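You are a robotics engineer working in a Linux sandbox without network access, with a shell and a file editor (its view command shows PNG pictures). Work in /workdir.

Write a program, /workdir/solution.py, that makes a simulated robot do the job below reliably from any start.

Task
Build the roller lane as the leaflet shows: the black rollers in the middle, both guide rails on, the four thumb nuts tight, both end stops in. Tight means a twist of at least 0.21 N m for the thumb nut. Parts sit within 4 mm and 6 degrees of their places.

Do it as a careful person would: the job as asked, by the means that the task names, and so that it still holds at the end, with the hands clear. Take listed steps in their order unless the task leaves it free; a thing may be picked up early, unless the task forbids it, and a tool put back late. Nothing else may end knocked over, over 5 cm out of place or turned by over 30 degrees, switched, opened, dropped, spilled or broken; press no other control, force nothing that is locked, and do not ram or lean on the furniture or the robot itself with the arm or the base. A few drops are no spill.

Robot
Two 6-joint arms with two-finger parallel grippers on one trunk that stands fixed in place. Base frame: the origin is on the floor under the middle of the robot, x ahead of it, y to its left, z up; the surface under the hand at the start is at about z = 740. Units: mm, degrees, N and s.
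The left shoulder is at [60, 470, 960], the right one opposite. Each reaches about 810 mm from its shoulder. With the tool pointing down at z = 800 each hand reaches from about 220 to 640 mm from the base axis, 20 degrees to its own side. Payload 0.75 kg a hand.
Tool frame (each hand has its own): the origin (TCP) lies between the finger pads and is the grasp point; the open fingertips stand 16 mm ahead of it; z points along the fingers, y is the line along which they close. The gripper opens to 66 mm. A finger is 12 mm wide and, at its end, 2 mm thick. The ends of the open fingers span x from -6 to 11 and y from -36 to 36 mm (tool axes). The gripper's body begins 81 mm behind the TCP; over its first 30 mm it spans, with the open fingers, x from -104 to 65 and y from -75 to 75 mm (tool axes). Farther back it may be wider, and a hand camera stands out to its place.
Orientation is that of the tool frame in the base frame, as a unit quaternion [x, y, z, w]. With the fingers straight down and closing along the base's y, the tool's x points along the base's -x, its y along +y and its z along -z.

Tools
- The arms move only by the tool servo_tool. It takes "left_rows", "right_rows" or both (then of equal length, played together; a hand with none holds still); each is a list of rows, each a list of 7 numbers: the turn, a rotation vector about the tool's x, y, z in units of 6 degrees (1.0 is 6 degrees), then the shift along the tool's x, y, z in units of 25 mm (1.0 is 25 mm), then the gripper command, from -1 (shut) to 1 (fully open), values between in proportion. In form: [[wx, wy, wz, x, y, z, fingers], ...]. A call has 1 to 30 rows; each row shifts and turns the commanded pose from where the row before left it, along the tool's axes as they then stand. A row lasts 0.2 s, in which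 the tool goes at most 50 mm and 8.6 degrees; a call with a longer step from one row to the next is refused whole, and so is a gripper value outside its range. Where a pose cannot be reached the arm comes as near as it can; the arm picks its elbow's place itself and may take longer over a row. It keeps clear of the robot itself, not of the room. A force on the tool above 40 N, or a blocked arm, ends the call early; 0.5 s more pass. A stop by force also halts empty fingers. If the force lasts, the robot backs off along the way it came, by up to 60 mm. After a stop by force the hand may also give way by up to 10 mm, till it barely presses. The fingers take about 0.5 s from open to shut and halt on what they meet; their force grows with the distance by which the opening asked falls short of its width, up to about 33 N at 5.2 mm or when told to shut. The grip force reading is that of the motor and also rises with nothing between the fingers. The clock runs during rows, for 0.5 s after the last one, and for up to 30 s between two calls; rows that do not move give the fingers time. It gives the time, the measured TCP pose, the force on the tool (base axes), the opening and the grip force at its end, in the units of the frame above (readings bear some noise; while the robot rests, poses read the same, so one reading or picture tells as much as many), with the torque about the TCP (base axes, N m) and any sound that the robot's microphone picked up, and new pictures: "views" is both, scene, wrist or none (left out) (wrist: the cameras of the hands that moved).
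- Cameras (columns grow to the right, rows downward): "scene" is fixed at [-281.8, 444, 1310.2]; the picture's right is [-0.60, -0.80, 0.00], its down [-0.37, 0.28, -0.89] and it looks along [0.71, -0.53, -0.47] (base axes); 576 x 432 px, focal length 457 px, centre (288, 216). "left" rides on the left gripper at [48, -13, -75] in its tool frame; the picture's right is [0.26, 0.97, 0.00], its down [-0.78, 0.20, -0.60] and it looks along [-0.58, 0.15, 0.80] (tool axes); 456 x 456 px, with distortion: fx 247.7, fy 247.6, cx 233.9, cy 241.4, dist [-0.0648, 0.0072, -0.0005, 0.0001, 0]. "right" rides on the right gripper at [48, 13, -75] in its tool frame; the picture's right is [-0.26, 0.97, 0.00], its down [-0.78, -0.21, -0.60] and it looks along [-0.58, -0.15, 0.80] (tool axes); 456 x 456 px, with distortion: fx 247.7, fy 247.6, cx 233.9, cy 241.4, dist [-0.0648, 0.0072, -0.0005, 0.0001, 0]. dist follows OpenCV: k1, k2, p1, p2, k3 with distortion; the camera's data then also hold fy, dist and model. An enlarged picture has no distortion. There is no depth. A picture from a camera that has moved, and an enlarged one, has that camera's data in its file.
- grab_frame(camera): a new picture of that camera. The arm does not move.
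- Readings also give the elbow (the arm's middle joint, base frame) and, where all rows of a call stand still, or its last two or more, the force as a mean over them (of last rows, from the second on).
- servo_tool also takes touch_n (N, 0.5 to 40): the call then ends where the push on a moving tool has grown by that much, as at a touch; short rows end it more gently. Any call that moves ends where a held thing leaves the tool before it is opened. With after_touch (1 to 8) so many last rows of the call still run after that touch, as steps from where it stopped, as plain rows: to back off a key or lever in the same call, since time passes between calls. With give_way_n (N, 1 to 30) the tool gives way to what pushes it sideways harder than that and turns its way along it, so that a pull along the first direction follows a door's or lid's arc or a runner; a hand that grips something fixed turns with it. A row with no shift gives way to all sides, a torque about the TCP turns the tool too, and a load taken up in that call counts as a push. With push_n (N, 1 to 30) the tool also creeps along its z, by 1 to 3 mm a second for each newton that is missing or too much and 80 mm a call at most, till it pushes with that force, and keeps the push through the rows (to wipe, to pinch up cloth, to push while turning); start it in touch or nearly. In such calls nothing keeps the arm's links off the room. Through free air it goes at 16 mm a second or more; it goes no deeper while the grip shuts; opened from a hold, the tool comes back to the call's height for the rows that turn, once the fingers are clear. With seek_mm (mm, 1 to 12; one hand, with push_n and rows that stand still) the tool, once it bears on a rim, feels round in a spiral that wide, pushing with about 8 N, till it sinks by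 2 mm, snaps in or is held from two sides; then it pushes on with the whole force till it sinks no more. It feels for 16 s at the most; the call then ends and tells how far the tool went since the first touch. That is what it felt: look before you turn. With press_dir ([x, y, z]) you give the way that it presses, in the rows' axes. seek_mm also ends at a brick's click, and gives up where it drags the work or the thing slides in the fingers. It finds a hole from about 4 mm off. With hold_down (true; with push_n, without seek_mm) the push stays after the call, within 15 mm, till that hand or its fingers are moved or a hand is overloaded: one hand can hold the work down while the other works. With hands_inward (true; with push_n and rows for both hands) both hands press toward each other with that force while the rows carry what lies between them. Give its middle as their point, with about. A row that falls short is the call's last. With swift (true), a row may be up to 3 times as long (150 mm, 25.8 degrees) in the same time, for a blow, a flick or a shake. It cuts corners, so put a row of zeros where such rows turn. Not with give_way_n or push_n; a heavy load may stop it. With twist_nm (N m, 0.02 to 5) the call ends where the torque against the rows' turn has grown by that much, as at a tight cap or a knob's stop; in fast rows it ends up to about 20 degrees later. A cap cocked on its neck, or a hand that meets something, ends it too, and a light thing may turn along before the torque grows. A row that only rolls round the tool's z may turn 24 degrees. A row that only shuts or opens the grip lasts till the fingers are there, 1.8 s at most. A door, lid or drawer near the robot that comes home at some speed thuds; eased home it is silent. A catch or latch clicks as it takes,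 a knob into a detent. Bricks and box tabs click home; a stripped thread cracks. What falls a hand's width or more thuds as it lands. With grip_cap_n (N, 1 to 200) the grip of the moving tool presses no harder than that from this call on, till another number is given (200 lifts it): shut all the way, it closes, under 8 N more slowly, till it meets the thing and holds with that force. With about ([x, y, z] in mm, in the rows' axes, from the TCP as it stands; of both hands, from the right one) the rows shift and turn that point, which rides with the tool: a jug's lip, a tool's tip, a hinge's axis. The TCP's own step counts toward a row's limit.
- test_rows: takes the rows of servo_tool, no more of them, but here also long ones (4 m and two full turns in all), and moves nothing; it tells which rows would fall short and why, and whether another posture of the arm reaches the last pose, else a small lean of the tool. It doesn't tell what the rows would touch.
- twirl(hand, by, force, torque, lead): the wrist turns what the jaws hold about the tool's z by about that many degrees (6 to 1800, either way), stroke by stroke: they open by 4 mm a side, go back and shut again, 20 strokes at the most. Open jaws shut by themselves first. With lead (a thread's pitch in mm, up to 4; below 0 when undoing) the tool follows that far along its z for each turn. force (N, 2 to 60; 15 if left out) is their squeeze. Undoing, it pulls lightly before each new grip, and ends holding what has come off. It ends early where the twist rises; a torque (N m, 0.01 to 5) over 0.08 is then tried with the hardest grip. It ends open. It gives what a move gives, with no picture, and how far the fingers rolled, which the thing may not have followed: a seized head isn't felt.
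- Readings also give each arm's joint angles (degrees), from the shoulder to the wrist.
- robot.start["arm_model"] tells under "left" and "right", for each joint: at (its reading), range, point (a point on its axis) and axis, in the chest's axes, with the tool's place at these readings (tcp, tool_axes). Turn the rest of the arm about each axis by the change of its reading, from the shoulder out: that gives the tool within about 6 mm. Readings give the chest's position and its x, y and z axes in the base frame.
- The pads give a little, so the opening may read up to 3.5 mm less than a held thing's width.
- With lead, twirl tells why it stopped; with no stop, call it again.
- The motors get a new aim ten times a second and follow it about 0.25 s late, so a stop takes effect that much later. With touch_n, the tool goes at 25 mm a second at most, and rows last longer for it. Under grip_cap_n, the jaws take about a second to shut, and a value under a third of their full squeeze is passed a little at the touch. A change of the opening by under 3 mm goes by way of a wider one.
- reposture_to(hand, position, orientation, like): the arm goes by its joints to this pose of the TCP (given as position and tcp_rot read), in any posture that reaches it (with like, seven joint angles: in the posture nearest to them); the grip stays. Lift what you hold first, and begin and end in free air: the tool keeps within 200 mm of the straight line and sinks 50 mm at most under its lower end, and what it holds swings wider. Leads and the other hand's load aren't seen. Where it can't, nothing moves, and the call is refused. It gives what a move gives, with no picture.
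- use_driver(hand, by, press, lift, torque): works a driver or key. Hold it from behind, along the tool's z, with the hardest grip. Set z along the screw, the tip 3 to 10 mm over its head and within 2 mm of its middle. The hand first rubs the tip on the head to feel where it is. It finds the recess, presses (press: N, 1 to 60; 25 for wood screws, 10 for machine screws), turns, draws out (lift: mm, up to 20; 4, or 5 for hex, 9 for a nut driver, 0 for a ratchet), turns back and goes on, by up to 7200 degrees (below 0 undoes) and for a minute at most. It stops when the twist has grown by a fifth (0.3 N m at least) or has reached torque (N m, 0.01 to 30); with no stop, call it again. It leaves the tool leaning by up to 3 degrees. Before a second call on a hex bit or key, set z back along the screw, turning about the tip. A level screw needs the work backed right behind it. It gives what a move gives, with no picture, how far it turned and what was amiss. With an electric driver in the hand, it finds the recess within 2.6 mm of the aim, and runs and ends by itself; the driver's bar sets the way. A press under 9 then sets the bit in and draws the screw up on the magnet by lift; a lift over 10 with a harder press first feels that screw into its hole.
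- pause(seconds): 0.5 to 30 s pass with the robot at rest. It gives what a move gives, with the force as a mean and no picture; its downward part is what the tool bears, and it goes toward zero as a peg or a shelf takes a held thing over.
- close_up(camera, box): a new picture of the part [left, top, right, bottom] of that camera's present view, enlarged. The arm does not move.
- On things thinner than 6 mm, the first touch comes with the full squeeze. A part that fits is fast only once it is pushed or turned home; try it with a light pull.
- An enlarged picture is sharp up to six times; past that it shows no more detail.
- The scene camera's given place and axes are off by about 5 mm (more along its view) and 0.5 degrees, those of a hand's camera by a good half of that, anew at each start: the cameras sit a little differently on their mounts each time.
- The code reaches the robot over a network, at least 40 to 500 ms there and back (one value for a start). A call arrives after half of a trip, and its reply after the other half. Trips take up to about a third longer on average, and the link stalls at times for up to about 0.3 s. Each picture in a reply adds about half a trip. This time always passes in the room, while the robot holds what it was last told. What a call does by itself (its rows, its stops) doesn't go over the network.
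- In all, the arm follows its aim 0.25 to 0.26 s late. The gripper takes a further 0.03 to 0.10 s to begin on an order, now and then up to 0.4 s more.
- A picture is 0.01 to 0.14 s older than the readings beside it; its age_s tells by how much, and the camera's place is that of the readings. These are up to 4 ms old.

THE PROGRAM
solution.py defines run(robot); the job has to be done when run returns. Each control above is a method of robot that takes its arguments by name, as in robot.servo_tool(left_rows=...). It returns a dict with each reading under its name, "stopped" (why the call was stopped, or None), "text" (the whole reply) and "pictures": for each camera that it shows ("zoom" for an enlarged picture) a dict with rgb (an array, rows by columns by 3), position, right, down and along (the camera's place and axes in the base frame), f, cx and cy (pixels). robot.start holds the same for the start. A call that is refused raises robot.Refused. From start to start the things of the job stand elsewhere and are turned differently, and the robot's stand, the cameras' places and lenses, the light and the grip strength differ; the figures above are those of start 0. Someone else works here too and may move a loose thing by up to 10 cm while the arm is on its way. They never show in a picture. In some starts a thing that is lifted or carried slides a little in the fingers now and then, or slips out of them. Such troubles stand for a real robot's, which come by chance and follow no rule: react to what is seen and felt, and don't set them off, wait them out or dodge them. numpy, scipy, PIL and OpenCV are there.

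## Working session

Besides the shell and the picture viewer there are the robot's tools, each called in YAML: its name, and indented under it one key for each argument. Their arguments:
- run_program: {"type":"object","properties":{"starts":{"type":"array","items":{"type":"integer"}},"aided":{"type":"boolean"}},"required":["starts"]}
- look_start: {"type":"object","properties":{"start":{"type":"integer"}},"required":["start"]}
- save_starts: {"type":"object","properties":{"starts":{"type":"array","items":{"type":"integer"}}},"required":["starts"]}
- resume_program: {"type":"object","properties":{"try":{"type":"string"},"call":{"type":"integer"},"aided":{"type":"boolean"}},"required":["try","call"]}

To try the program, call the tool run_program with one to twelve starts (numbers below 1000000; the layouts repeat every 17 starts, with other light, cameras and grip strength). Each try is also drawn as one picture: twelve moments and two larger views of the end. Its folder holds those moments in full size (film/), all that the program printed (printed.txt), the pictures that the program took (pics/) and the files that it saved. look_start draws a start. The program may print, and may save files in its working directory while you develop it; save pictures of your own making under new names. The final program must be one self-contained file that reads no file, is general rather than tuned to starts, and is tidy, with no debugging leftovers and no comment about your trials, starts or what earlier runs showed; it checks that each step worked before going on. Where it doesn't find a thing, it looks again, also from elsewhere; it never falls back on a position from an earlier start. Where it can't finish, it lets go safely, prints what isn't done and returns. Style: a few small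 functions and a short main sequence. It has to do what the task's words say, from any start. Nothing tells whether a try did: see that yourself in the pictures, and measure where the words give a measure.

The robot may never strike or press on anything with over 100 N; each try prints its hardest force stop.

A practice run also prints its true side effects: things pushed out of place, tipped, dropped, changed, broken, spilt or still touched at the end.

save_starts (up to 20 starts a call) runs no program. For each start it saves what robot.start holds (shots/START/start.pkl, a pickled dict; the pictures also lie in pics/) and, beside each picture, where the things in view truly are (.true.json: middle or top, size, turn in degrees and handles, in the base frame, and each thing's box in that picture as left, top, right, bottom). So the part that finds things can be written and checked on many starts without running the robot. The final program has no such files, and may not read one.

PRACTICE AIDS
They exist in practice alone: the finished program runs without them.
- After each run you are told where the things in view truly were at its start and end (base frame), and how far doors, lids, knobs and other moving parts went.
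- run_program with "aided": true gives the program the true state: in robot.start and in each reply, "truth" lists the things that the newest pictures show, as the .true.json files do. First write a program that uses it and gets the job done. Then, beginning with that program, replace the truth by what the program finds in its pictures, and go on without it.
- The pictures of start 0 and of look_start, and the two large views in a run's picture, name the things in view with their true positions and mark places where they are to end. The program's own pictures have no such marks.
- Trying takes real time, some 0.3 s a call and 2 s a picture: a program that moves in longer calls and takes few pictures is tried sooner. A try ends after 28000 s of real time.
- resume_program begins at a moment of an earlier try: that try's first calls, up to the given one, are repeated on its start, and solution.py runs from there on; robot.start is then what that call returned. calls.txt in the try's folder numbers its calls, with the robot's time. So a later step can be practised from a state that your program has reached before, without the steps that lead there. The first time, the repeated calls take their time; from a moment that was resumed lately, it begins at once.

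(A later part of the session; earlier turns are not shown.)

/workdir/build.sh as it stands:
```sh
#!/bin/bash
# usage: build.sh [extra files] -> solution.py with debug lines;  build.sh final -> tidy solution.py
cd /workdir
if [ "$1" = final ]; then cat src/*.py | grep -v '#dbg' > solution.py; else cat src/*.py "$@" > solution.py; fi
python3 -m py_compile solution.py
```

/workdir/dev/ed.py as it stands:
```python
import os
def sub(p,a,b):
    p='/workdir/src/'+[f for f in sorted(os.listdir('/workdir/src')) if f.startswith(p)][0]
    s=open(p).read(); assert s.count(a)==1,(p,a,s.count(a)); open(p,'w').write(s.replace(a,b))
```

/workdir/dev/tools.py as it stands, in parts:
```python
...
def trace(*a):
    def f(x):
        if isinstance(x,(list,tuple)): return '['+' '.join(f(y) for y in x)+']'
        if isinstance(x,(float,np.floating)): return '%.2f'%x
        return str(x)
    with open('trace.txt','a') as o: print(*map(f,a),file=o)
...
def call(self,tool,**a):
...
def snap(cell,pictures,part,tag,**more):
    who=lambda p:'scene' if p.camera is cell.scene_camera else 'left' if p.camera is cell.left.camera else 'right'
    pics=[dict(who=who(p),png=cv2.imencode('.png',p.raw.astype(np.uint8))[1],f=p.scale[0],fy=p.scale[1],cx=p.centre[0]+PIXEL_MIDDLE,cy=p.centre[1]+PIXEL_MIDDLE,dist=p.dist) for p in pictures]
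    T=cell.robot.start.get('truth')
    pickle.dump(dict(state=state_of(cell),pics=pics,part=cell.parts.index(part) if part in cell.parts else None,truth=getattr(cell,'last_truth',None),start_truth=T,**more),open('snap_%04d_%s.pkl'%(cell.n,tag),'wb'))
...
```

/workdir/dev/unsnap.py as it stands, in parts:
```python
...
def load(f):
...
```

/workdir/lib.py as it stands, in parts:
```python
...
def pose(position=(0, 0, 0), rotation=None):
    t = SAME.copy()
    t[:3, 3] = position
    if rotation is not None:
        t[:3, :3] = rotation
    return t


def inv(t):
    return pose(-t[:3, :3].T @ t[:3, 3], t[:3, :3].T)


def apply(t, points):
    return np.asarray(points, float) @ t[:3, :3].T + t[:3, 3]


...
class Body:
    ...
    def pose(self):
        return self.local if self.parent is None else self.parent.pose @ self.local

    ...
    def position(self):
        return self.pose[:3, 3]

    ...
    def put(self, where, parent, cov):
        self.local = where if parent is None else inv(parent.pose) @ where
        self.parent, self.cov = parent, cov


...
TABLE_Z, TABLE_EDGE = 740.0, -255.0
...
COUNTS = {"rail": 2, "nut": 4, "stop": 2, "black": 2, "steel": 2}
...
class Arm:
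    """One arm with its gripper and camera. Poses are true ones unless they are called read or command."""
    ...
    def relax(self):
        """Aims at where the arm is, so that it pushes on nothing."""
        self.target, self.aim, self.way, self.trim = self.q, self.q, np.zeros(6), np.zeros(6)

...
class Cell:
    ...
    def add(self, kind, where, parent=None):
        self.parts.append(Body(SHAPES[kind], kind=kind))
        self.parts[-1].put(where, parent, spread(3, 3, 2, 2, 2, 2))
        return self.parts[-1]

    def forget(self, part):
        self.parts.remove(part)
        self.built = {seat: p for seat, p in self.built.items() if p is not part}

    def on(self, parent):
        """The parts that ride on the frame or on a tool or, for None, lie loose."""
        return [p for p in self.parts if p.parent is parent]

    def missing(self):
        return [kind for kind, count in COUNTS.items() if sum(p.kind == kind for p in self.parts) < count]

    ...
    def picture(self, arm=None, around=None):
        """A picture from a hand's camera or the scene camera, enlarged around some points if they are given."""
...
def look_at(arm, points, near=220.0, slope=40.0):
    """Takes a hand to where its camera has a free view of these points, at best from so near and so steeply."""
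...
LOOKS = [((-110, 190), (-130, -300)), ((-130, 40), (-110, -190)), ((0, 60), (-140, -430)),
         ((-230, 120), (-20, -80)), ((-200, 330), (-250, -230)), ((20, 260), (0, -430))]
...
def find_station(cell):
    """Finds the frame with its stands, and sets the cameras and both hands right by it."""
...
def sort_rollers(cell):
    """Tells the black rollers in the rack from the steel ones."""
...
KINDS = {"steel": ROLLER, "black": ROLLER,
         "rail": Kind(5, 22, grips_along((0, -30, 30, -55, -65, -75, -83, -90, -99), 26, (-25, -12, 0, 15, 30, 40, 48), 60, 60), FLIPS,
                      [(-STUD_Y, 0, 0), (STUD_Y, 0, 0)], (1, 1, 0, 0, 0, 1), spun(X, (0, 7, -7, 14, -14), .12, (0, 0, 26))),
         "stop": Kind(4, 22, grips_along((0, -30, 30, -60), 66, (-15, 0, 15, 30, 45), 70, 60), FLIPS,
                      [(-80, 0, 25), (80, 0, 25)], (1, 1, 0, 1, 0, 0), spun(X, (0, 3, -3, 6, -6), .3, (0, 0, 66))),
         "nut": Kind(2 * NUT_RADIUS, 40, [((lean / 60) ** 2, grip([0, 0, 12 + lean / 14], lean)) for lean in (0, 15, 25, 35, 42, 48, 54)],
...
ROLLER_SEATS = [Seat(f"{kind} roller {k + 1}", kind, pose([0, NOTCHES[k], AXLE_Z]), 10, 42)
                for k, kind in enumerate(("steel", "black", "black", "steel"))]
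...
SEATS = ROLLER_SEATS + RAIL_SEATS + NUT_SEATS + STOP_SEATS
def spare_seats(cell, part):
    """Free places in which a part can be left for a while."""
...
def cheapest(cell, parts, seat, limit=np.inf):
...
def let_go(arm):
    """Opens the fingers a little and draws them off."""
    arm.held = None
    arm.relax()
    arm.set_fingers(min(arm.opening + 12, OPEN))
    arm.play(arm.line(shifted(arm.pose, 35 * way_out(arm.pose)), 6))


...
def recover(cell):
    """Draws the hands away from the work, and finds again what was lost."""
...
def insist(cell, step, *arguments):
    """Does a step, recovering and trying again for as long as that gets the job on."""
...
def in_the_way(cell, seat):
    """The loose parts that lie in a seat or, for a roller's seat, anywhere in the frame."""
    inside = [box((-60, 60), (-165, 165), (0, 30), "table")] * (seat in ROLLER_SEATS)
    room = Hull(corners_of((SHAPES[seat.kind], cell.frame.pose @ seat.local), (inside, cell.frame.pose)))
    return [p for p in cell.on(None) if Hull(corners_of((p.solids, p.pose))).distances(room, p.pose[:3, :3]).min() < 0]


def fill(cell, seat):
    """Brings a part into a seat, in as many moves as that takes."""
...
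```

```bash
cd /workdir && cat runs/032_start134/printed.txt | head -40; grep -E "^MOVE|TROUBLE|STOP|REACH|END|CRASH|denied|PLACED|travel|gripped|locate" runs/032_start134/trace.txt | cut -c1-200 | sed -n 1,90p
```

```text
The roller lane is built.
travel left 11 0.00 [-0.11 -0.18  0.18  0.2   0.03 -0.3 ]
travel right 15 0.00 [ 0.21 -0.15 -0.11 -0.28 -0.22  0.24]
travel left 16 0.00 [ 0.11 -0.19  0.3  -0.17 -0.3   0.01]
travel left 16 0.00 [-0.3  -0.15 -0.32  0.16  0.29 -0.45]
travel right 14 0.00 [-0.01  0.07 -0.16  0.07  0.36 -0.27]
travel right 14 0.00 [ 0.14 -0.16 -0.25  0.1   0.22  0.04]
travel left 6 0.00 [-0.02 -0.02  0.11  0.16 -0.1  -0.19]
travel left 9 0.00 [ 0.07 -0.06 -0.25 -0.02  0.07  0.01]
travel right 15 0.00 [ 0.01 -0.35  0.13 -0.07 -0.23  0.33]
MOVE right nut [474.45 -99.57 739.2 ] -> table [-210. -200.    0.] cost 0.55 grip -0.17 15.00 tilt 0.00 call 28
travel left 13 0.00 [-0.13 -0.16 -0.17 -0.12  0.32 -0.08]
travel right 19 0.00 [-0.06 -0.41  0.6   0.21 -0.06 -0.21]
gripped nut [ 0.44  0.87 -0.02  0.   -0.02  0.21] 26.80
travel right 41 0.00 [ 0.11 -0.38 -0.11  0.01 -0.1   0.18]
travel left 26 0.00 [ 0.01 -0.48  0.52  0.29 -0.14 -0.31]
locate nut [-3.47  2.1  -0.14  0.54 -0.79 -0.01] [[0.97 66] [1.00 20] [0.66 32]]
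locate nut [-0.43 -0.14 -0.69 -0.23  0.16  0.08] [[0.94 109] [0.89 71] [0.82 116]]
PLACED table [0.46 -1.69 0.28] [err [-0.58 -2.01 -0.29] true [-209. -198.    9.] 169.00 0]
MOVE left steel [349.42 314.93 771.  ] -> steel roller 1 [   0.  -112.5   54.5] cost 1.29 grip 0.37 12.00 tilt 40.00 call 71
travel right 30 0.00 [ 0.26 -0.02  0.15 -0.12 -0.2  -0.21]
travel left 40 0.00 [-0.23 -0.12 -0.2  -0.01  0.1  -0.02]
gripped steel [-0.02  0.31  0.03  0.43  0.2  -0.02] 48.70
travel left 31 0.00 [-0.09 -0.39  0.16  0.72  0.2  -0.45]
travel right 19 0.00 [-0.06 -0.18  0.07 -0.24  0.12  0.11]
locate steel [-1.33 -0.38 -2.44  0.01  0.5   0.28] [[0.88 134] [0.86 191] [0.71 119]]
locate steel [ 0.11 -0.08 -0.01 -2.31 -0.05 -0.02] [[0.93 147] [0.84 176] [0.77 151]]
PLACED steel roller 1 [0.09 -0.87 0] [err [0.11 0.43 0.55] true [   0. -113.   54.] -90.00 90]
MOVE left black [427.42 314.93 771.  ] -> black roller 2 [  0.  -37.5  54.5] cost 0.50 grip 5.00 -15.00 tilt 16.00 call 109
travel right 19 0.00 [ 0.11 -0.08 -0.   -0.02 -0.25 -0.24]
travel left 24 0.00 [-0.02 -0.15 -0.05  0.05  0.13 -0.1 ]
gripped black [-0.15 -0.03  0.25  0.21 -0.13 -0.01] 48.70
travel left 58 0.00 [-0.04 -0.09 -0.4   0.13  0.47 -0.14]
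travel right 19 0.00 [-0.06 -0.24  0.23 -0.21  0.05  0.16]
locate black [-0.28 -0.4  -0.04  0.42 -0.1   0.16] [[0.76 120] [0.88 210] [0.80 85]]
locate black [ 0.55  0.06  0.01 -0.33 -0.07 -0.07] [[0.84 142] [0.75 179] [0.85 122]]
PLACED black roller 2 [0.20 -0.89 0] [err [0.45 0.45 0.53] true [ -1. -38.  54.] -90.00 90]
MOVE left black [505.42 314.93 771.  ] -> black roller 3 [ 0.  37.5 54.5] cost 0.09 grip 0.37 12.00 tilt 0.00 call 151
travel right 19 0.00 [ 0.19 -0.   -0.09 -0.12 -0.11  0.06]
travel left 51 0.00 [-0.1   0.11 -0.15  0.05  0.11 -0.12]
gripped black [-0.45 -0.03 -0.02  0.41 -0.05 -0.3 ] 48.70
travel left 27 0.00 [-0.04 -0.03 -0.36 -0.03  0.2  -0.34]
travel right 22 0.00 [-0.03 -0.26  0.24 -0.52 -0.23  0.4 ]
locate black [-1.29  0.13 -4.68 -0.28  1.46 -0.26] [[0.56 128] [0.50 168] [0.38 60]]
locate black [-0.31  0.45 -0.08 -0.28  0.05  0.02] [[0.97 102] [0.82 149] [0.57 68]]
PLACED black roller 3 [0.49 -1.00 0] [err [-0.31 -0.05  0.42] true [ 0. 38. 54.] -90.00 90]
MOVE left steel [271.42 314.93 771.  ] -> steel roller 4 [  0.  112.5  54.5] cost 0.04 grip 2.50 0.00 tilt 0.00 call 190
travel right 22 0.00 [ 0.   -0.02 -0.14 -0.04 -0.08 -0.13]
travel left 18 0.00 [ 0.02  0.1  -0.21 -0.14 -0.01  0.15]
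gripped steel [ 0.11  0.23  0.62 -0.11 -0.24 -0.  ] 48.80
travel left 26 0.00 [-0.03 -0.45  0.14 -0.23 -0.02 -0.28]
travel right 22 0.00 [-0.1  -0.3   0.59 -0.07 -0.29 -0.18]
locate steel [-0.01 -0.19 -0.32  1.59 -0.3   0.07] [[0.94 170] [0.81 233] [0.67 78]]
locate steel [-0.04  0.22  0.04 -0.38 -0.06  0.1 ] [[0.86 152] [0.85 206] [0.92 76]]
PLACED steel roller 4 [0.38 -0.86 0] [err [-0.04 -0.28  0.54] true [  0. 113.  54.] -90.00 90]
travel left 24 0.00 [-0.09 -0.27  0.27  0.17 -0.14 -0.13]
travel right 23 0.00 [-0.01 -0.09 -0.04  0.07  0.13  0.17]
MOVE left rail [271.18 -11.05 740.07] -> far guide rail [90.  0. 60.] cost 1.04 grip -32.83 30.00 tilt 0.00 call 234
travel right 15 0.00 [ 0.27 -0.06 -0.4  -0.18  0.24  0.55]
travel left 17 0.00 [ 0.06  0.19 -0.14  0.1   0.33  0.08]
gripped rail [-0.31 -0.12  0.59  0.05  0.1   0.36] 5.40
travel left 19 0.00 [-0.03  0.18 -0.52  0.52  0.46 -0.06]
travel right 20 0.00 [-0.1  -0.29  0.27  0.04 -0.21 -0.04]
locate rail [0.5  0.43 0.57 0.33 0.18 0.31] [[0.99 93] [0.75 180] [0.92 126]]
locate rail [ 0.29 -0.11 -0.5   0.08  0.05 -0.01] [[1.00 98] [0.83 134] [0.89 95]]
PLACED far guide rail [0.32 -1.37 0.10] [err [-0.14 -0.3  -0.5 ] true [90.  0. 78.] -90.00 0]
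MOVE left rail [214.43  34.28 740.33] -> near guide rail [-90.   0.  60.] cost 1.68 grip 2.50 0.00 tilt 0.00 call 280
travel right 20 0.00 [ 0.33 -0.07 -0.24 -0.24  0.17  0.54]
travel left 18 0.00 [-0.01 -0.19  0.21  0.02 -0.31  0.16]
gripped rail [-0.83  1.85 -2.34 -0.36 -0.5  -0.25] 5.60
   STOP 296 servo_tool stopped in row 12 (left hand): the held thing left the tool; the commanded pose is now the measured one
TROUBLE the left arm was stopped on its way call 298
travel left 18 0.00 [-0.03 -0.   -0.01  0.05 -0.02  0.21]
travel right 19 0.00 [-0.1   0.01 -0.15  0.21 -0.   -0.28]
MOVE left rail [299.35 -14.4  739.83] -> near guide rail [-90.   0.  60.] cost 0.00 grip 2.50 0.00 tilt 0.00 call 304
travel right 19 0.00 [ 0.28 -0.03 -0.08 -0.19 -0.13  0.32]
travel left 18 0.00 [ 0.03 -0.11 -0.04  0.1   0.26 -0.4 ]
gripped rail [-0.32 -0.39  0.46 -0.11  0.03 -0.33] 5.20
travel left 22 0.00 [ 0.07  0.22 -0.78 -0.07  0.06 -0.04]
travel right 23 0.00 [-0.05 -0.16  0.17 -0.22 -0.17  0.01]
locate rail [-0.35 -0.06 -7.55  0.19 -0.03  0.17] [[0.81 85] [0.82 142] [0.92 103]]
locate rail [ 0.68  0.99 -0.29  0.07 -0.   -0.09] [[0.76 101] [0.92 152] [0.91 111]]
PLACED near guide rail [1.39 -1.29 0.07] [err [-0.03  0.32 -0.29] true [-89.  -1.  78.] 90.00 0]
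travel left 13 0.00 [-0.12 -0.02  0.11  0.41 -0.01 -0.09]
travel right 29 0.00 [-0.02  0.24 -0.28  0.02 -0.02  0.05]
MOVE right nut [ 298.38 -227.76  740.01] -> far right thumb nut [  90. -150.   64.] cost 0.06 grip -0.17 15.00 tilt 0.00 call 360
travel left 22 0.00 [ 0.01 -0.19  0.09 -0.02  0.01  0.1 ]
travel right 9 0.00 [ 0.02  0.23 -0.38 -0.12 -0.02  0.24]
gripped nut [-1.08  0.54  0.82 -0.18 -0.26  0.23] 26.20
travel right 20 0.00 [-0.02 -0.   -0.55 -0.03  0.33 -0.01]
travel left 23 0.00 [ 0.05 -0.25  0.46  0.22 -0.12  0.03]
```

```bash
cd /workdir && cp -r src src_032 && python3 - <<'E'
import sys; sys.path.insert(0,'/workdir/dev')
from ed import sub
sub('h_','''        spots = [(x, y) for x in (-165, -210) for y in range(-400, 201, 50)] + [(0, -205), (0, 205)]
''','''        spots = [(x, y) for x in (-210, -165, -80, 0, 60) for y in range(-468, 469, 52) if x < -150 or abs(y) > 200]
''')
E
./build.sh dev/tools.py && cp solution.py lib.py && cat > /tmp/t1.py <<'E'
import sys,time; sys.path.insert(0,'/workdir/dev')
from unsnap import *
cell,pics,part,d=load('/workdir/runs/032_start132/snap_0034_confirm.pkl')
p=S.in_the_way(cell,S.ROLLER_SEATS[0])[0]
t=time.time()
for s in S.spare_seats(cell,p):
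    m=S.cheapest(cell,[p],s)
    print(s.local[:2,3],m.cost,m.arm and m.arm.name)
print(time.time()-t)
E
python3 /tmp/t1.py
```

```text
[-210. -416.] inf None
[-210. -156.] 2.765640277754506 left
[-210.  468.] 1.629364499985602 left
[-165. -156.] 2.6298218021875686 left
[-165.  468.] 2.2688128644692513 left
[ -80. -468.] inf None
[ -80. -416.] inf None
[-80. 468.] 2.2581307293149773 left
[   0. -468.] inf None
[   0. -208.] inf None
[  0. 208.] inf None
[  0. 468.] 2.2581307293149773 left
[  60. -468.] inf None
[ 60. 468.] 2.2581307293149773 left
3.9533002376556396
```

```bash
cd /workdir && cat > dev/x_drop.py <<'E'

import random
RND=random.Random(); DROPS=[]; PCT={'steel':.6,'black':.6,'rail':.8,'nut':.8,'stop':.5}; TRIED=[]; ARMED=[None]; PENDING=[]
_play=Arm.play; _travel=travel
def travel(arm,goal):
    ARMED[0]=None
    if arm.held and not DONE[0] and (SEAT[0],) not in TRIED:
        TRIED.append((SEAT[0],))
        if RND.random()<PCT[arm.held.kind]: ARMED[0]=arm
    try: _travel(arm,goal)
    finally: ARMED[0]=None
def play(self,path,widths=None,**o):
    if ARMED[0] is not self: return _play(self,path,widths,**o)
    ARMED[0]=None; k=RND.randrange(0,len(path)); part=self.held; w=KINDS[part.kind].thickness+6
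    p=list(path[:k+2]); _play(self,p,[0]*min(k,len(p)-1)+[w]*(len(p)-min(k,len(p)-1)))
    at=apply(inv(self.cell.frame.pose),part.position)
    self.cell.call('pause',seconds=1); self.relax(); _play(self,[self.target]*3,0)
    trace('DROP',part.kind,self.name,'row',k,'of',len(path),'at',at,'op',self.opening,'call',self.cell.n); PENDING.append((part.kind,at))
    return True
Arm.play=play
_survey=survey
def survey(cell):
    if PENDING:
        kind,at=PENDING.pop(); arms=[a for a in cell.arms if not a.held]; seen={}
        for j,spots in enumerate([(at[:2],at[:2])]+LOOKS[:1]):
            for a in arms:
                with suppress(Trouble): look_at(a,apply(cell.frame.pose,[[*spots[a.side<0],20]]),320,65)
            pics=[cell.picture(a) for a in arms]+[cell.picture()]
            snap(cell,pics,None,'drop',kind=kind,at=at)
            for t in cell.last_truth: seen[(t['name'],tuple(t['centre']))]=t
        T=cell.robot.start['truth']; r1=min((t for t in T if 'roller' in t['name']),key=lambda t:t['centre'][0])['centre']; C=np.array([r1[0]+167,r1[1]-335,740.])
        known=[apply(inv(cell.frame.pose),apply(p.pose,{'rail':[0,0,18],'stop':[0,0,41.5],'nut':[0,0,9.4]}.get(p.kind,[0,0,0]))) for p in cell.parts if p.kind==kind]
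        for t in seen.values():
            if {'steel':'steel','black':'rubber'}.get(kind,kind) in t['name'] and all(np.linalg.norm(np.array(t['centre'])-C-c)>8 for c in known):
                trace('LANDED',kind,np.array(t['centre'])-C,t['yaw'],t.get('tilt'),'call',cell.n)
    _survey(cell)
SEAT=[None]; DONE=[False]
def tighten(cell,seat): cell.tight.add(seat)
def build(cell):
    RND.seed(int(abs(cell.robot.start['left_position'][0])*1000+cell.robot.start['pictures']['left']['rgb'].sum()))
    find_station(cell); sort_rollers(cell); insist(cell,survey)
    for seat in SEATS:
        SEAT[0]=seat.name; cell.setbacks=0
        for k in range(4):
            try:
                if k: cell.setbacks=k; recover(cell)
                fill(cell,seat); trace('FILLED',seat.name,k); break
            except Trouble as t:
                trace('TROUBLE',t,'call',cell.n)
                if 'can be found' in str(t): k=9; break
        else: k=9
        if k==9:
            trace('GIVEUP',seat.name)
            for a in cell.arms:
                if a.held: cell.forget(a.held); let_go(a)
            if seat.kind in cell.missing(): COUNTS[seat.kind]-=1
            else:
                odd=[p for p in cell.on(None) if p.kind==seat.kind and (p.pose[2,2]<.95 or p.position[2]>TABLE_Z+12 or p.kind in('steel','black','stop'))]
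                for p in odd[:1]: p.put(p.pose,cell.frame,p.cov); p.kind='junk'; COUNTS[seat.kind]-=1
            for kind in cell.missing(): COUNTS[kind]=sum(p.kind==kind for p in cell.parts)
    DONE[0]=True
E
./build.sh dev/tools.py dev/x_drop.py
```

```text
(no output)
```

run_program:
  starts: [136,137,138,140,141,142,143,144,146,148,149,151]
  aided: true

```text
start 136: the program ran to its end; ended at 1419 s after 857 calls; force stops 0; side effects: none; picture: runs/033_start136/film.png
truly, at the start (base frame, mm): short steel roller middle [328.0, 285.0, 771.0], turned 180.0 degrees; short rubber roller middle [484.0, 285.0, 771.0], turned 180.0 degrees; short rubber roller middle [562.0, 285.0, 771.0], turned 180.0 degrees; short steel roller middle [406.0, 285.0, 771.0], turned 180.0 degrees; guide rail middle [264.0, -154.0, 758.0], turned -90.0 degrees; guide rail middle [347.0, -10.0, 758.0], turned -93.0 degrees; end stop middle [502.0, -390.0, 786.0], turned 0.0 degrees; end stop middle [558.0, -390.0, 786.0], turned 0.0 degrees; thumb nut middle [350.0, -248.0, 749.0], turned 61.0 degrees; thumb nut middle [345.0, -313.0, 755.0], turned -93.0 degrees; thumb nut middle [347.0, -362.0, 755.0], turned -176.0 degrees; thumb nut middle [289.0, -458.0, 749.0], turned -155.0 degrees
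truly, at the end (base frame, mm): short steel roller middle [424.0, 206.0, 774.0], turned -137.0 degrees; short rubber roller middle [495.0, -87.0, 794.0], turned 90.0 degrees; short rubber roller middle [598.0, 188.0, 765.0], turned 105.0 degrees; short steel roller middle [494.0, -163.0, 794.0], turned -90.0 degrees; guide rail middle [586.0, -49.0, 818.0], turned 90.0 degrees; guide rail middle [540.0, 2.0, 810.0], turned -92.0 degrees; end stop middle [284.0, -91.0, 742.0], turned -179.0 degrees; end stop middle [495.0, 139.0, 795.0], turned 90.0 degrees; thumb nut middle [334.0, -246.0, 749.0], turned 59.0 degrees; thumb nut middle [333.0, -243.0, 768.0], turned -89.0 degrees; thumb nut middle [431.0, -272.0, 749.0], turned -88.0 degrees; thumb nut middle [585.0, 100.0, 821.0], turned -140.0 degrees
Not done: black roller 3, steel roller 4, near guide rail, far right thumb nut, near right thumb nut, far left thumb nut, near left thumb nut, right end stop

start 137: the program ran to its end; ended at 1246 s after 781 calls; force stops 0; side effects: none; picture: runs/033_start137/film.png
truly, at the start (base frame, mm): short steel roller middle [428.0, 285.0, 771.0], turned 180.0 degrees; short rubber roller middle [584.0, 285.0, 771.0], turned 180.0 degrees; short rubber roller middle [662.0, 285.0, 771.0], turned 180.0 degrees; short steel roller middle [506.0, 285.0, 771.0], turned 180.0 degrees; guide rail middle [383.0, -40.0, 758.0], turned -93.0 degrees; guide rail middle [453.0, -74.0, 758.0], turned -87.0 degrees; end stop middle [602.0, -390.0, 786.0], turned 0.0 degrees; end stop middle [658.0, -390.0, 786.0], turned 0.0 degrees; thumb nut middle [384.0, -428.0, 749.0], turned 161.0 degrees; thumb nut middle [401.0, -523.0, 749.0], turned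 -93.0 degrees; thumb nut middle [373.0, -269.0, 749.0], turned -75.0 degrees; thumb nut middle [454.0, -281.0, 749.0], turned -3.0 degrees
truly, at the end (base frame, mm): short steel roller middle [477.0, 263.0, 776.0], turned -112.0 degrees; short rubber roller middle [596.0, -88.0, 794.0], turned 90.0 degrees; short rubber roller middle [595.0, -13.0, 794.0], turned -90.0 degrees; short steel roller middle [596.0, -162.0, 794.0], turned 90.0 degrees; guide rail middle [506.0, -50.0, 818.0], turned -90.0 degrees; end stop middle [551.0, -322.0, 754.0], turned 104.0 degrees; end stop middle [596.0, -241.0, 794.0], turned -90.0 degrees; thumb nut middle [547.0, -389.0, 749.0], turned -96.0 degrees; thumb nut middle [685.0, 100.0, 821.0], turned 41.0 degrees; thumb nut middle [505.0, -200.0, 821.0], turned -75.0 degrees; thumb nut middle [685.0, -200.0, 821.0], turned -135.0 degrees
Not done: steel roller 4, far guide rail, far right thumb nut, near right thumb nut, far left thumb nut, near left thumb nut, left end stop

start 138: the program ran to its end; ended at 1615 s after 929 calls; force stops 0; side effects: none; picture: runs/033_start138/film.png
truly, at the start (base frame, mm): short steel roller middle [378.0, 235.0, 771.0], turned 180.0 degrees; short rubber roller middle [534.0, 235.0, 771.0], turned 180.0 degrees; short rubber roller middle [612.0, 235.0, 771.0], turned 180.0 degrees; short steel roller middle [456.0, 235.0, 771.0], turned 180.0 degrees; guide rail middle [311.0, -87.0, 758.0], turned -91.0 degrees; guide rail middle [398.0, -148.0, 758.0], turned -89.0 degrees; end stop middle [552.0, -440.0, 786.0], turned 0.0 degrees; end stop middle [608.0, -440.0, 786.0], turned 0.0 degrees; thumb nut middle [318.0, -468.0, 749.0], turned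 94.0 degrees; thumb nut middle [404.0, -392.0, 755.0], turned -155.0 degrees; thumb nut middle [476.0, -508.0, 749.0], turned -67.0 degrees; thumb nut middle [306.0, -339.0, 749.0], turned 67.0 degrees
truly, at the end (base frame, mm): short steel roller middle [517.0, 84.0, 798.0], turned -154.0 degrees; short rubber roller middle [544.0, -137.0, 794.0], turned -90.0 degrees; short rubber roller middle [545.0, -73.0, 801.0], turned -83.0 degrees; short steel roller middle [545.0, -212.0, 794.0], turned -90.0 degrees; guide rail middle [639.0, -101.0, 820.0], turned -90.0 degrees; guide rail middle [355.0, -137.0, 748.0], turned -94.0 degrees; end stop middle [514.0, -278.0, 787.0], turned -88.0 degrees; end stop middle [578.0, -385.0, 762.0], turned 119.0 degrees; thumb nut middle [635.0, 50.0, 821.0], turned -41.0 degrees; thumb nut middle [455.0, -250.0, 821.0], turned 44.0 degrees; thumb nut middle [357.0, -335.0, 749.0], turned 33.0 degrees
Not done: black roller 3, steel roller 4, far guide rail, near guide rail, far right thumb nut, near right thumb nut, far left thumb nut, near left thumb nut, left end stop, right end stop

start 140: the program ran to its end; ended at 820 s after 667 calls; force stops 0; side effects: none; picture: runs/033_start140/film.png
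truly, at the start (base frame, mm): short steel roller middle [378.0, 285.0, 771.0], turned 180.0 degrees; short rubber roller middle [534.0, 285.0, 771.0], turned 180.0 degrees; short rubber roller middle [612.0, 285.0, 771.0], turned 180.0 degrees; short steel roller middle [456.0, 285.0, 771.0], turned 180.0 degrees; guide rail middle [324.0, -13.0, 758.0], turned -86.0 degrees; guide rail middle [402.0, -10.0, 758.0], turned -89.0 degrees; end stop middle [552.0, -390.0, 786.0], turned 0.0 degrees; end stop middle [608.0, -390.0, 786.0], turned 0.0 degrees; thumb nut middle [346.0, -221.0, 749.0], turned 175.0 degrees; thumb nut middle [445.0, -506.0, 749.0], turned -55.0 degrees; thumb nut middle [309.0, -378.0, 749.0], turned 74.0 degrees; thumb nut middle [415.0, -353.0, 755.0], turned 119.0 degrees; leaflet middle [777.0, 48.0, 873.0], turned -89.0 degrees
truly, at the end (base frame, mm): short steel roller middle [546.0, 63.0, 794.0], turned -90.0 degrees; short rubber roller middle [545.0, -88.0, 794.0], turned -90.0 degrees; short rubber roller middle [545.0, -13.0, 794.0], turned -90.0 degrees; short steel roller middle [460.0, 253.0, 770.0], turned 176.0 degrees; guide rail middle [635.0, -51.0, 818.0], turned -90.0 degrees; guide rail middle [455.0, -50.0, 818.0], turned 90.0 degrees; end stop middle [546.0, 140.0, 794.0], turned 90.0 degrees; end stop middle [544.0, -241.0, 794.0], turned 90.0 degrees; thumb nut middle [329.0, -328.0, 749.0], turned 108.0 degrees; thumb nut middle [635.0, -200.0, 821.0], turned -113.0 degrees; thumb nut middle [455.0, -200.0, 821.0], turned 165.0 degrees; thumb nut middle [501.0, -205.0, 757.0], turned -180.0 degrees
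Not done: steel roller 1, far right thumb nut, near right thumb nut, far left thumb nut, near left thumb nut

start 141: the program ran to its end; ended at 1227 s after 769 calls; force stops 0; side effects: none; picture: runs/033_start141/film.png
truly, at the start (base frame, mm): short steel roller middle [328.0, 235.0, 771.0], turned -180.0 degrees; short rubber roller middle [484.0, 235.0, 771.0], turned -180.0 degrees; short rubber roller middle [562.0, 235.0, 771.0], turned -180.0 degrees; short steel roller middle [406.0, 235.0, 771.0], turned -180.0 degrees; guide rail middle [281.0, -141.0, 758.0], turned -86.0 degrees; guide rail middle [355.0, -110.0, 758.0], turned -93.0 degrees; end stop middle [502.0, -440.0, 786.0], turned 0.0 degrees; end stop middle [558.0, -440.0, 786.0], turned 0.0 degrees; thumb nut middle [378.0, -323.0, 749.0], turned -118.0 degrees; thumb nut middle [266.0, -349.0, 749.0], turned -108.0 degrees; thumb nut middle [381.0, -422.0, 755.0], turned 160.0 degrees; thumb nut middle [354.0, -515.0, 749.0], turned 23.0 degrees
truly, at the end (base frame, mm): short steel roller middle [494.0, 12.0, 794.0], turned 90.0 degrees; short rubber roller middle [496.0, -138.0, 794.0], turned -90.0 degrees; short rubber roller middle [496.0, -62.0, 794.0], turned -90.0 degrees; short steel roller middle [396.0, 159.0, 773.0], turned -15.0 degrees; guide rail middle [584.0, -100.0, 818.0], turned -90.0 degrees; guide rail middle [405.0, -100.0, 818.0], turned -90.0 degrees; end stop middle [464.0, -206.0, 787.0], turned -90.0 degrees; end stop middle [496.0, -289.0, 794.0], turned -90.0 degrees; thumb nut middle [376.0, -309.0, 754.0], turned -14.0 degrees; thumb nut middle [276.0, -330.0, 749.0], turned 122.0 degrees; thumb nut middle [585.0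, -250.0, 821.0], turned 176.0 degrees; thumb nut middle [405.0, -250.0, 821.0], turned -68.0 degrees
Not done: steel roller 1, far right thumb nut, near right thumb nut, far left thumb nut, near left thumb nut, left end stop

start 142: the program ran to its end; ended at 1551 s after 1028 calls; force stops 0; side effects: none; picture: runs/033_start142/film.png
truly, at the start (base frame, mm): short steel roller middle [328.0, 385.0, 771.0], turned -180.0 degrees; short rubber roller middle [484.0, 385.0, 771.0], turned -180.0 degrees; short rubber roller middle [562.0, 385.0, 771.0], turned -180.0 degrees; short steel roller middle [406.0, 385.0, 771.0], turned -180.0 degrees; guide rail middle [284.0, 92.0, 758.0], turned 97.0 degrees; guide rail middle [350.0, 75.0, 758.0], turned -91.0 degrees; end stop middle [502.0, -290.0, 786.0], turned 0.0 degrees; end stop middle [558.0, -290.0, 786.0], turned 0.0 degrees; thumb nut middle [296.0, -297.0, 750.0], turned 84.0 degrees; thumb nut middle [321.0, -148.0, 749.0], turned 40.0 degrees; thumb nut middle [273.0, -223.0, 749.0], turned 177.0 degrees; thumb nut middle [379.0, -387.0, 749.0], turned -133.0 degrees
truly, at the end (base frame, mm): short steel roller middle [495.0, -49.0, 802.0], turned 105.0 degrees; short rubber roller middle [495.0, 13.0, 794.0], turned -90.0 degrees; short rubber roller middle [496.0, 88.0, 794.0], turned -90.0 degrees; short steel roller middle [497.0, 163.0, 794.0], turned -90.0 degrees; guide rail middle [406.0, 49.0, 820.0], turned 90.0 degrees; guide rail middle [586.0, 49.0, 827.0], turned -90.0 degrees; end stop middle [495.0, 239.0, 794.0], turned 90.0 degrees; end stop middle [496.0, -139.0, 794.0], turned -90.0 degrees; thumb nut middle [287.0, 6.0, 749.0], turned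 -166.0 degrees; thumb nut middle [585.0, -100.0, 821.0], turned 146.0 degrees; thumb nut middle [633.0, -155.0, 754.0], turned -174.0 degrees; thumb nut middle [440.0, -273.0, 754.0], turned 165.0 degrees
Not done: steel roller 1, far guide rail, near guide rail, far right thumb nut, near right thumb nut, far left thumb nut, near left thumb nut

start 143: the program ran to its end; ended at 1188 s after 754 calls; force stops 0; side effects: track rail is still touched; picture: runs/033_start143/film.png
truly, at the start (base frame, mm): short steel roller middle [328.0, 335.0, 771.0], turned -180.0 degrees; short rubber roller middle [484.0, 335.0, 771.0], turned -180.0 degrees; short rubber roller middle [562.0, 335.0, 771.0], turned -180.0 degrees; short steel roller middle [406.0, 335.0, 771.0], turned -180.0 degrees; guide rail middle [282.0, 40.0, 758.0], turned -87.0 degrees; guide rail middle [336.0, -3.0, 758.0], turned -92.0 degrees; end stop middle [502.0, -340.0, 786.0], turned 0.0 degrees; end stop middle [558.0, -340.0, 786.0], turned 0.0 degrees; thumb nut middle [348.0, -497.0, 749.0], turned -81.0 degrees; thumb nut middle [273.0, -188.0, 749.0], turned 113.0 degrees; thumb nut middle [273.0, -367.0, 749.0], turned -3.0 degrees; thumb nut middle [270.0, -285.0, 749.0], turned -51.0 degrees
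truly, at the end (base frame, mm): short steel roller middle [494.0, 133.0, 804.0], turned -65.0 degrees; short rubber roller middle [496.0, -37.0, 794.0], turned -90.0 degrees; short rubber roller middle [820.0, 279.0, 765.0], turned -168.0 degrees; short steel roller middle [366.0, 95.0, 765.0], turned -1.0 degrees; guide rail middle [229.0, 17.0, 759.0], turned -8.0 degrees; guide rail middle [585.0, 1.0, 818.0], turned -90.0 degrees; end stop middle [495.0, 189.0, 794.0], turned 90.0 degrees; end stop middle [508.0, -217.0, 776.0], turned 0.0 degrees; thumb nut middle [405.0, -150.0, 821.0], turned 174.0 degrees; thumb nut middle [343.0, -159.0, 754.0], turned -3.0 degrees; thumb nut middle [585.0, -150.0, 821.0], turned -137.0 degrees; thumb nut middle [443.0, -276.0, 749.0], turned 78.0 degrees
Not done: steel roller 1, black roller 3, steel roller 4, near guide rail, far right thumb nut, near right thumb nut, far left thumb nut, near left thumb nut, right end stop

start 144: the program ran to its end; ended at 1211 s after 851 calls; force stops 0; side effects: none; picture: runs/033_start144/film.png
truly, at the start (base frame, mm): short steel roller middle [378.0, 335.0, 771.0], turned 180.0 degrees; short rubber roller middle [534.0, 335.0, 771.0], turned 180.0 degrees; short rubber roller middle [612.0, 335.0, 771.0], turned 180.0 degrees; short steel roller middle [456.0, 335.0, 771.0], turned 180.0 degrees; guide rail middle [324.0, -85.0, 758.0], turned 95.0 degrees; guide rail middle [387.0, -27.0, 758.0], turned -90.0 degrees; end stop middle [552.0, -340.0, 786.0], turned 0.0 degrees; end stop middle [608.0, -340.0, 786.0], turned 0.0 degrees; thumb nut middle [461.0, -490.0, 749.0], turned 139.0 degrees; thumb nut middle [415.0, -322.0, 755.0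], turned 114.0 degrees; thumb nut middle [489.0, -427.0, 749.0], turned 82.0 degrees; thumb nut middle [514.0, -203.0, 749.0], turned 3.0 degrees
truly, at the end (base frame, mm): short steel roller middle [462.0, 233.0, 765.0], turned 78.0 degrees; short rubber roller middle [546.0, -38.0, 794.0], turned 90.0 degrees; short rubber roller middle [545.0, 37.0, 794.0], turned -90.0 degrees; short steel roller middle [417.0, 125.0, 765.0], turned 180.0 degrees; guide rail middle [456.0, 1.0, 818.0], turned 90.0 degrees; guide rail middle [635.0, -1.0, 818.0], turned -90.0 degrees; end stop middle [547.0, -310.0, 786.0], turned 0.0 degrees; end stop middle [544.0, -190.0, 794.0], turned 90.0 degrees; thumb nut middle [635.0, -150.0, 821.0], turned 108.0 degrees; thumb nut middle [338.0, -202.0, 749.0], turned 120.0 degrees; thumb nut middle [455.0, -150.0, 821.0], turned 52.0 degrees
Not done: steel roller 1, steel roller 4, far right thumb nut, near right thumb nut, far left thumb nut, near left thumb nut, left end stop

start 146: the program ran to its end; ended at 1300 s after 884 calls; force stops 1, the hardest at 60 N; side effects: track rail on the floor; picture: runs/033_start146/film.png
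truly, at the start (base frame, mm): short steel roller middle [378.0, 385.0, 771.0], turned 180.0 degrees; short rubber roller middle [534.0, 385.0, 771.0], turned 180.0 degrees; short rubber roller middle [612.0, 385.0, 771.0], turned 180.0 degrees; short steel roller middle [456.0, 385.0, 771.0], turned 180.0 degrees; guide rail middle [321.0, 41.0, 758.0], turned -88.0 degrees; guide rail middle [394.0, 84.0, 758.0], turned -93.0 degrees; end stop middle [552.0, -290.0, 786.0], turned 0.0 degrees; end stop middle [608.0, -290.0, 786.0], turned 0.0 degrees; thumb nut middle [360.0, -178.0, 749.0], turned 56.0 degrees; thumb nut middle [355.0, -385.0, 749.0], turned -168.0 degrees; thumb nut middle [411.0, -371.0, 749.0], turned -97.0 degrees; thumb nut middle [572.0, 55.0, 749.0], turned 23.0 degrees
truly, at the end (base frame, mm): short steel roller middle [546.0, -62.0, 794.0], turned -90.0 degrees; short rubber roller middle [544.0, 12.0, 794.0], turned -90.0 degrees; short rubber roller middle [581.0, 112.0, 788.0], turned 36.0 degrees; short steel roller middle [545.0, 198.0, 802.0], turned 113.0 degrees; guide rail middle [636.0, 50.0, 818.0], turned -90.0 degrees; end stop middle [547.0, -292.0, 786.0], turned 0.0 degrees; end stop middle [613.0, -235.0, 762.0], turned 11.0 degrees; thumb nut middle [355.0, -116.0, 749.0], turned -42.0 degrees; thumb nut middle [635.0, -100.0, 821.0], turned -81.0 degrees; thumb nut middle [415.0, -162.0, 749.0], turned 104.0 degrees; thumb nut middle [455.0, -100.0, 821.0], turned -147.0 degrees
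Not done: black roller 3, steel roller 4, near guide rail, far right thumb nut, near right thumb nut, far left thumb nut, near left thumb nut, left end stop, right end stop

start 148: the program ran to its end; ended at 1308 s after 917 calls; force stops 4, the hardest at 43 N; side effects: track rail is still touched; picture: runs/033_start148/film.png
truly, at the start (base frame, mm): short steel roller middle [278.0, 335.0, 771.0], turned -180.0 degrees; short rubber roller middle [434.0, 335.0, 771.0], turned -180.0 degrees; short rubber roller middle [512.0, 335.0, 771.0], turned -180.0 degrees; short steel roller middle [356.0, 335.0, 771.0], turned -180.0 degrees; guide rail middle [236.0, 5.0, 758.0], turned -86.0 degrees; guide rail middle [298.0, 39.0, 758.0], turned -90.0 degrees; end stop middle [452.0, -340.0, 786.0], turned 0.0 degrees; end stop middle [508.0, -340.0, 786.0], turned 0.0 degrees; thumb nut middle [281.0, -201.0, 749.0], turned 89.0 degrees; thumb nut middle [461.0, -27.0, 749.0], turned -153.0 degrees; thumb nut middle [346.0, -435.0, 749.0], turned -132.0 degrees; thumb nut middle [398.0, -210.0, 749.0], turned 89.0 degrees; leaflet middle [716.0, -118.0, 873.0], turned -99.0 degrees
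truly, at the end (base frame, mm): short steel roller middle [278.0, 335.0, 771.0], turned -180.0 degrees; short rubber roller middle [446.0, -37.0, 794.0], turned -90.0 degrees; short rubber roller middle [438.0, 27.0, 793.0], turned -179.0 degrees; short steel roller middle [356.0, 333.0, 771.0], turned 179.0 degrees; guide rail middle [252.0, -41.0, 786.0], turned -48.0 degrees; guide rail middle [505.0, 54.0, 809.0], turned -91.0 degrees; end stop middle [446.0, 189.0, 794.0], turned -90.0 degrees; thumb nut middle [355.0, -150.0, 821.0], turned 154.0 degrees; thumb nut middle [439.0, -690.0, 754.0], turned -70.0 degrees; thumb nut middle [240.0, 2.0, 749.0], turned -43.0 degrees; thumb nut middle [535.0, -150.0, 821.0], turned 80.0 degrees
Not done: steel roller 1, black roller 3, steel roller 4, far guide rail, near guide rail, far right thumb nut, near right thumb nut, far left thumb nut, near left thumb nut, right end stop

start 149: the program ran to its end; ended at 1584 s after 1004 calls; force stops 0; side effects: none; picture: runs/033_start149/film.png
truly, at the start (base frame, mm): short steel roller middle [428.0, 385.0, 771.0], turned -180.0 degrees; short rubber roller middle [584.0, 385.0, 771.0], turned -180.0 degrees; short rubber roller middle [662.0, 385.0, 771.0], turned -180.0 degrees; short steel roller middle [506.0, 385.0, 771.0], turned -180.0 degrees; guide rail middle [380.0, 90.0, 758.0], turned -80.0 degrees; guide rail middle [463.0, 103.0, 758.0], turned 89.0 degrees; end stop middle [602.0, -290.0, 786.0], turned 0.0 degrees; end stop middle [658.0, -290.0, 786.0], turned 0.0 degrees; thumb nut middle [412.0, -405.0, 749.0], turned -35.0 degrees; thumb nut middle [448.0, -164.0, 749.0], turned -17.0 degrees; thumb nut middle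 [386.0, -158.0, 749.0], turned 87.0 degrees; thumb nut middle [594.0, 69.0, 749.0], turned 63.0 degrees
truly, at the end (base frame, mm): short steel roller middle [600.0, 145.0, 813.0], turned 119.0 degrees; short rubber roller middle [595.0, 12.0, 794.0], turned -90.0 degrees; short rubber roller middle [569.0, 108.0, 767.0], turned -160.0 degrees; short steel roller middle [506.0, 385.0, 771.0], turned -180.0 degrees; guide rail middle [580.0, 55.0, 819.0], turned -139.0 degrees; guide rail middle [363.0, -60.0, 772.0], turned 163.0 degrees; end stop middle [546.0, -195.0, 752.0], turned -22.0 degrees; end stop middle [596.0, 239.0, 794.0], turned 90.0 degrees; thumb nut middle [697.0, -223.0, 754.0], turned -85.0 degrees; thumb nut middle [685.0, -100.0, 821.0], turned -121.0 degrees; thumb nut middle [685.0, 200.0, 821.0], turned -57.0 degrees
Not done: steel roller 1, black roller 3, steel roller 4, far guide rail, near guide rail, far right thumb nut, near right thumb nut, far left thumb nut, near left thumb nut, right end stop

start 151: the program ran to its end; ended at 1168 s after 709 calls; force stops 0; side effects: track nut on the floor; picture: runs/033_start151/film.png
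truly, at the start (base frame, mm): short steel roller middle [278.0, 335.0, 771.0], turned 180.0 degrees; short rubber roller middle [434.0, 335.0, 771.0], turned 180.0 degrees; short rubber roller middle [512.0, 335.0, 771.0], turned 180.0 degrees; short steel roller middle [356.0, 335.0, 771.0], turned 180.0 degrees; guide rail middle [221.0, 53.0, 758.0], turned 90.0 degrees; guide rail middle [278.0, 9.0, 758.0], turned -92.0 degrees; end stop middle [452.0, -340.0, 786.0], turned 0.0 degrees; end stop middle [508.0, -340.0, 786.0], turned 0.0 degrees; thumb nut middle [305.0, -208.0, 749.0], turned -100.0 degrees; thumb nut middle [481.0, -81.0, 749.0], turned 3.0 degrees; thumb nut middle [299.0, -465.0, 749.0], turned 65.0 degrees; thumb nut middle [319.0, -311.0, 755.0], turned -97.0 degrees; leaflet middle [688.0, 118.0, 873.0], turned -86.0 degrees
truly, at the end (base frame, mm): short steel roller middle [278.0, 335.0, 771.0], turned 180.0 degrees; short rubber roller middle [445.0, -37.0, 794.0], turned 90.0 degrees; short rubber roller middle [446.0, 38.0, 794.0], turned -90.0 degrees; short steel roller middle [443.0, 204.0, 770.0], turned 147.0 degrees; guide rail middle [535.0, -1.0, 818.0], turned 90.0 degrees; guide rail middle [485.0, -12.0, 837.0], turned -80.0 degrees; end stop middle [447.0, -340.0, 786.0], turned 0.0 degrees; end stop middle [446.0, -190.0, 794.0], turned -90.0 degrees; thumb nut middle [305.0, -64.0, 754.0], turned 16.0 degrees; thumb nut middle [355.0, -150.0, 821.0], turned -39.0 degrees; thumb nut middle [535.0, -150.0, 821.0], turned 23.0 degrees
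Not done: steel roller 1, steel roller 4, near guide rail, far right thumb nut, near right thumb nut, far left thumb nut, near left thumb nut, left end stop
```

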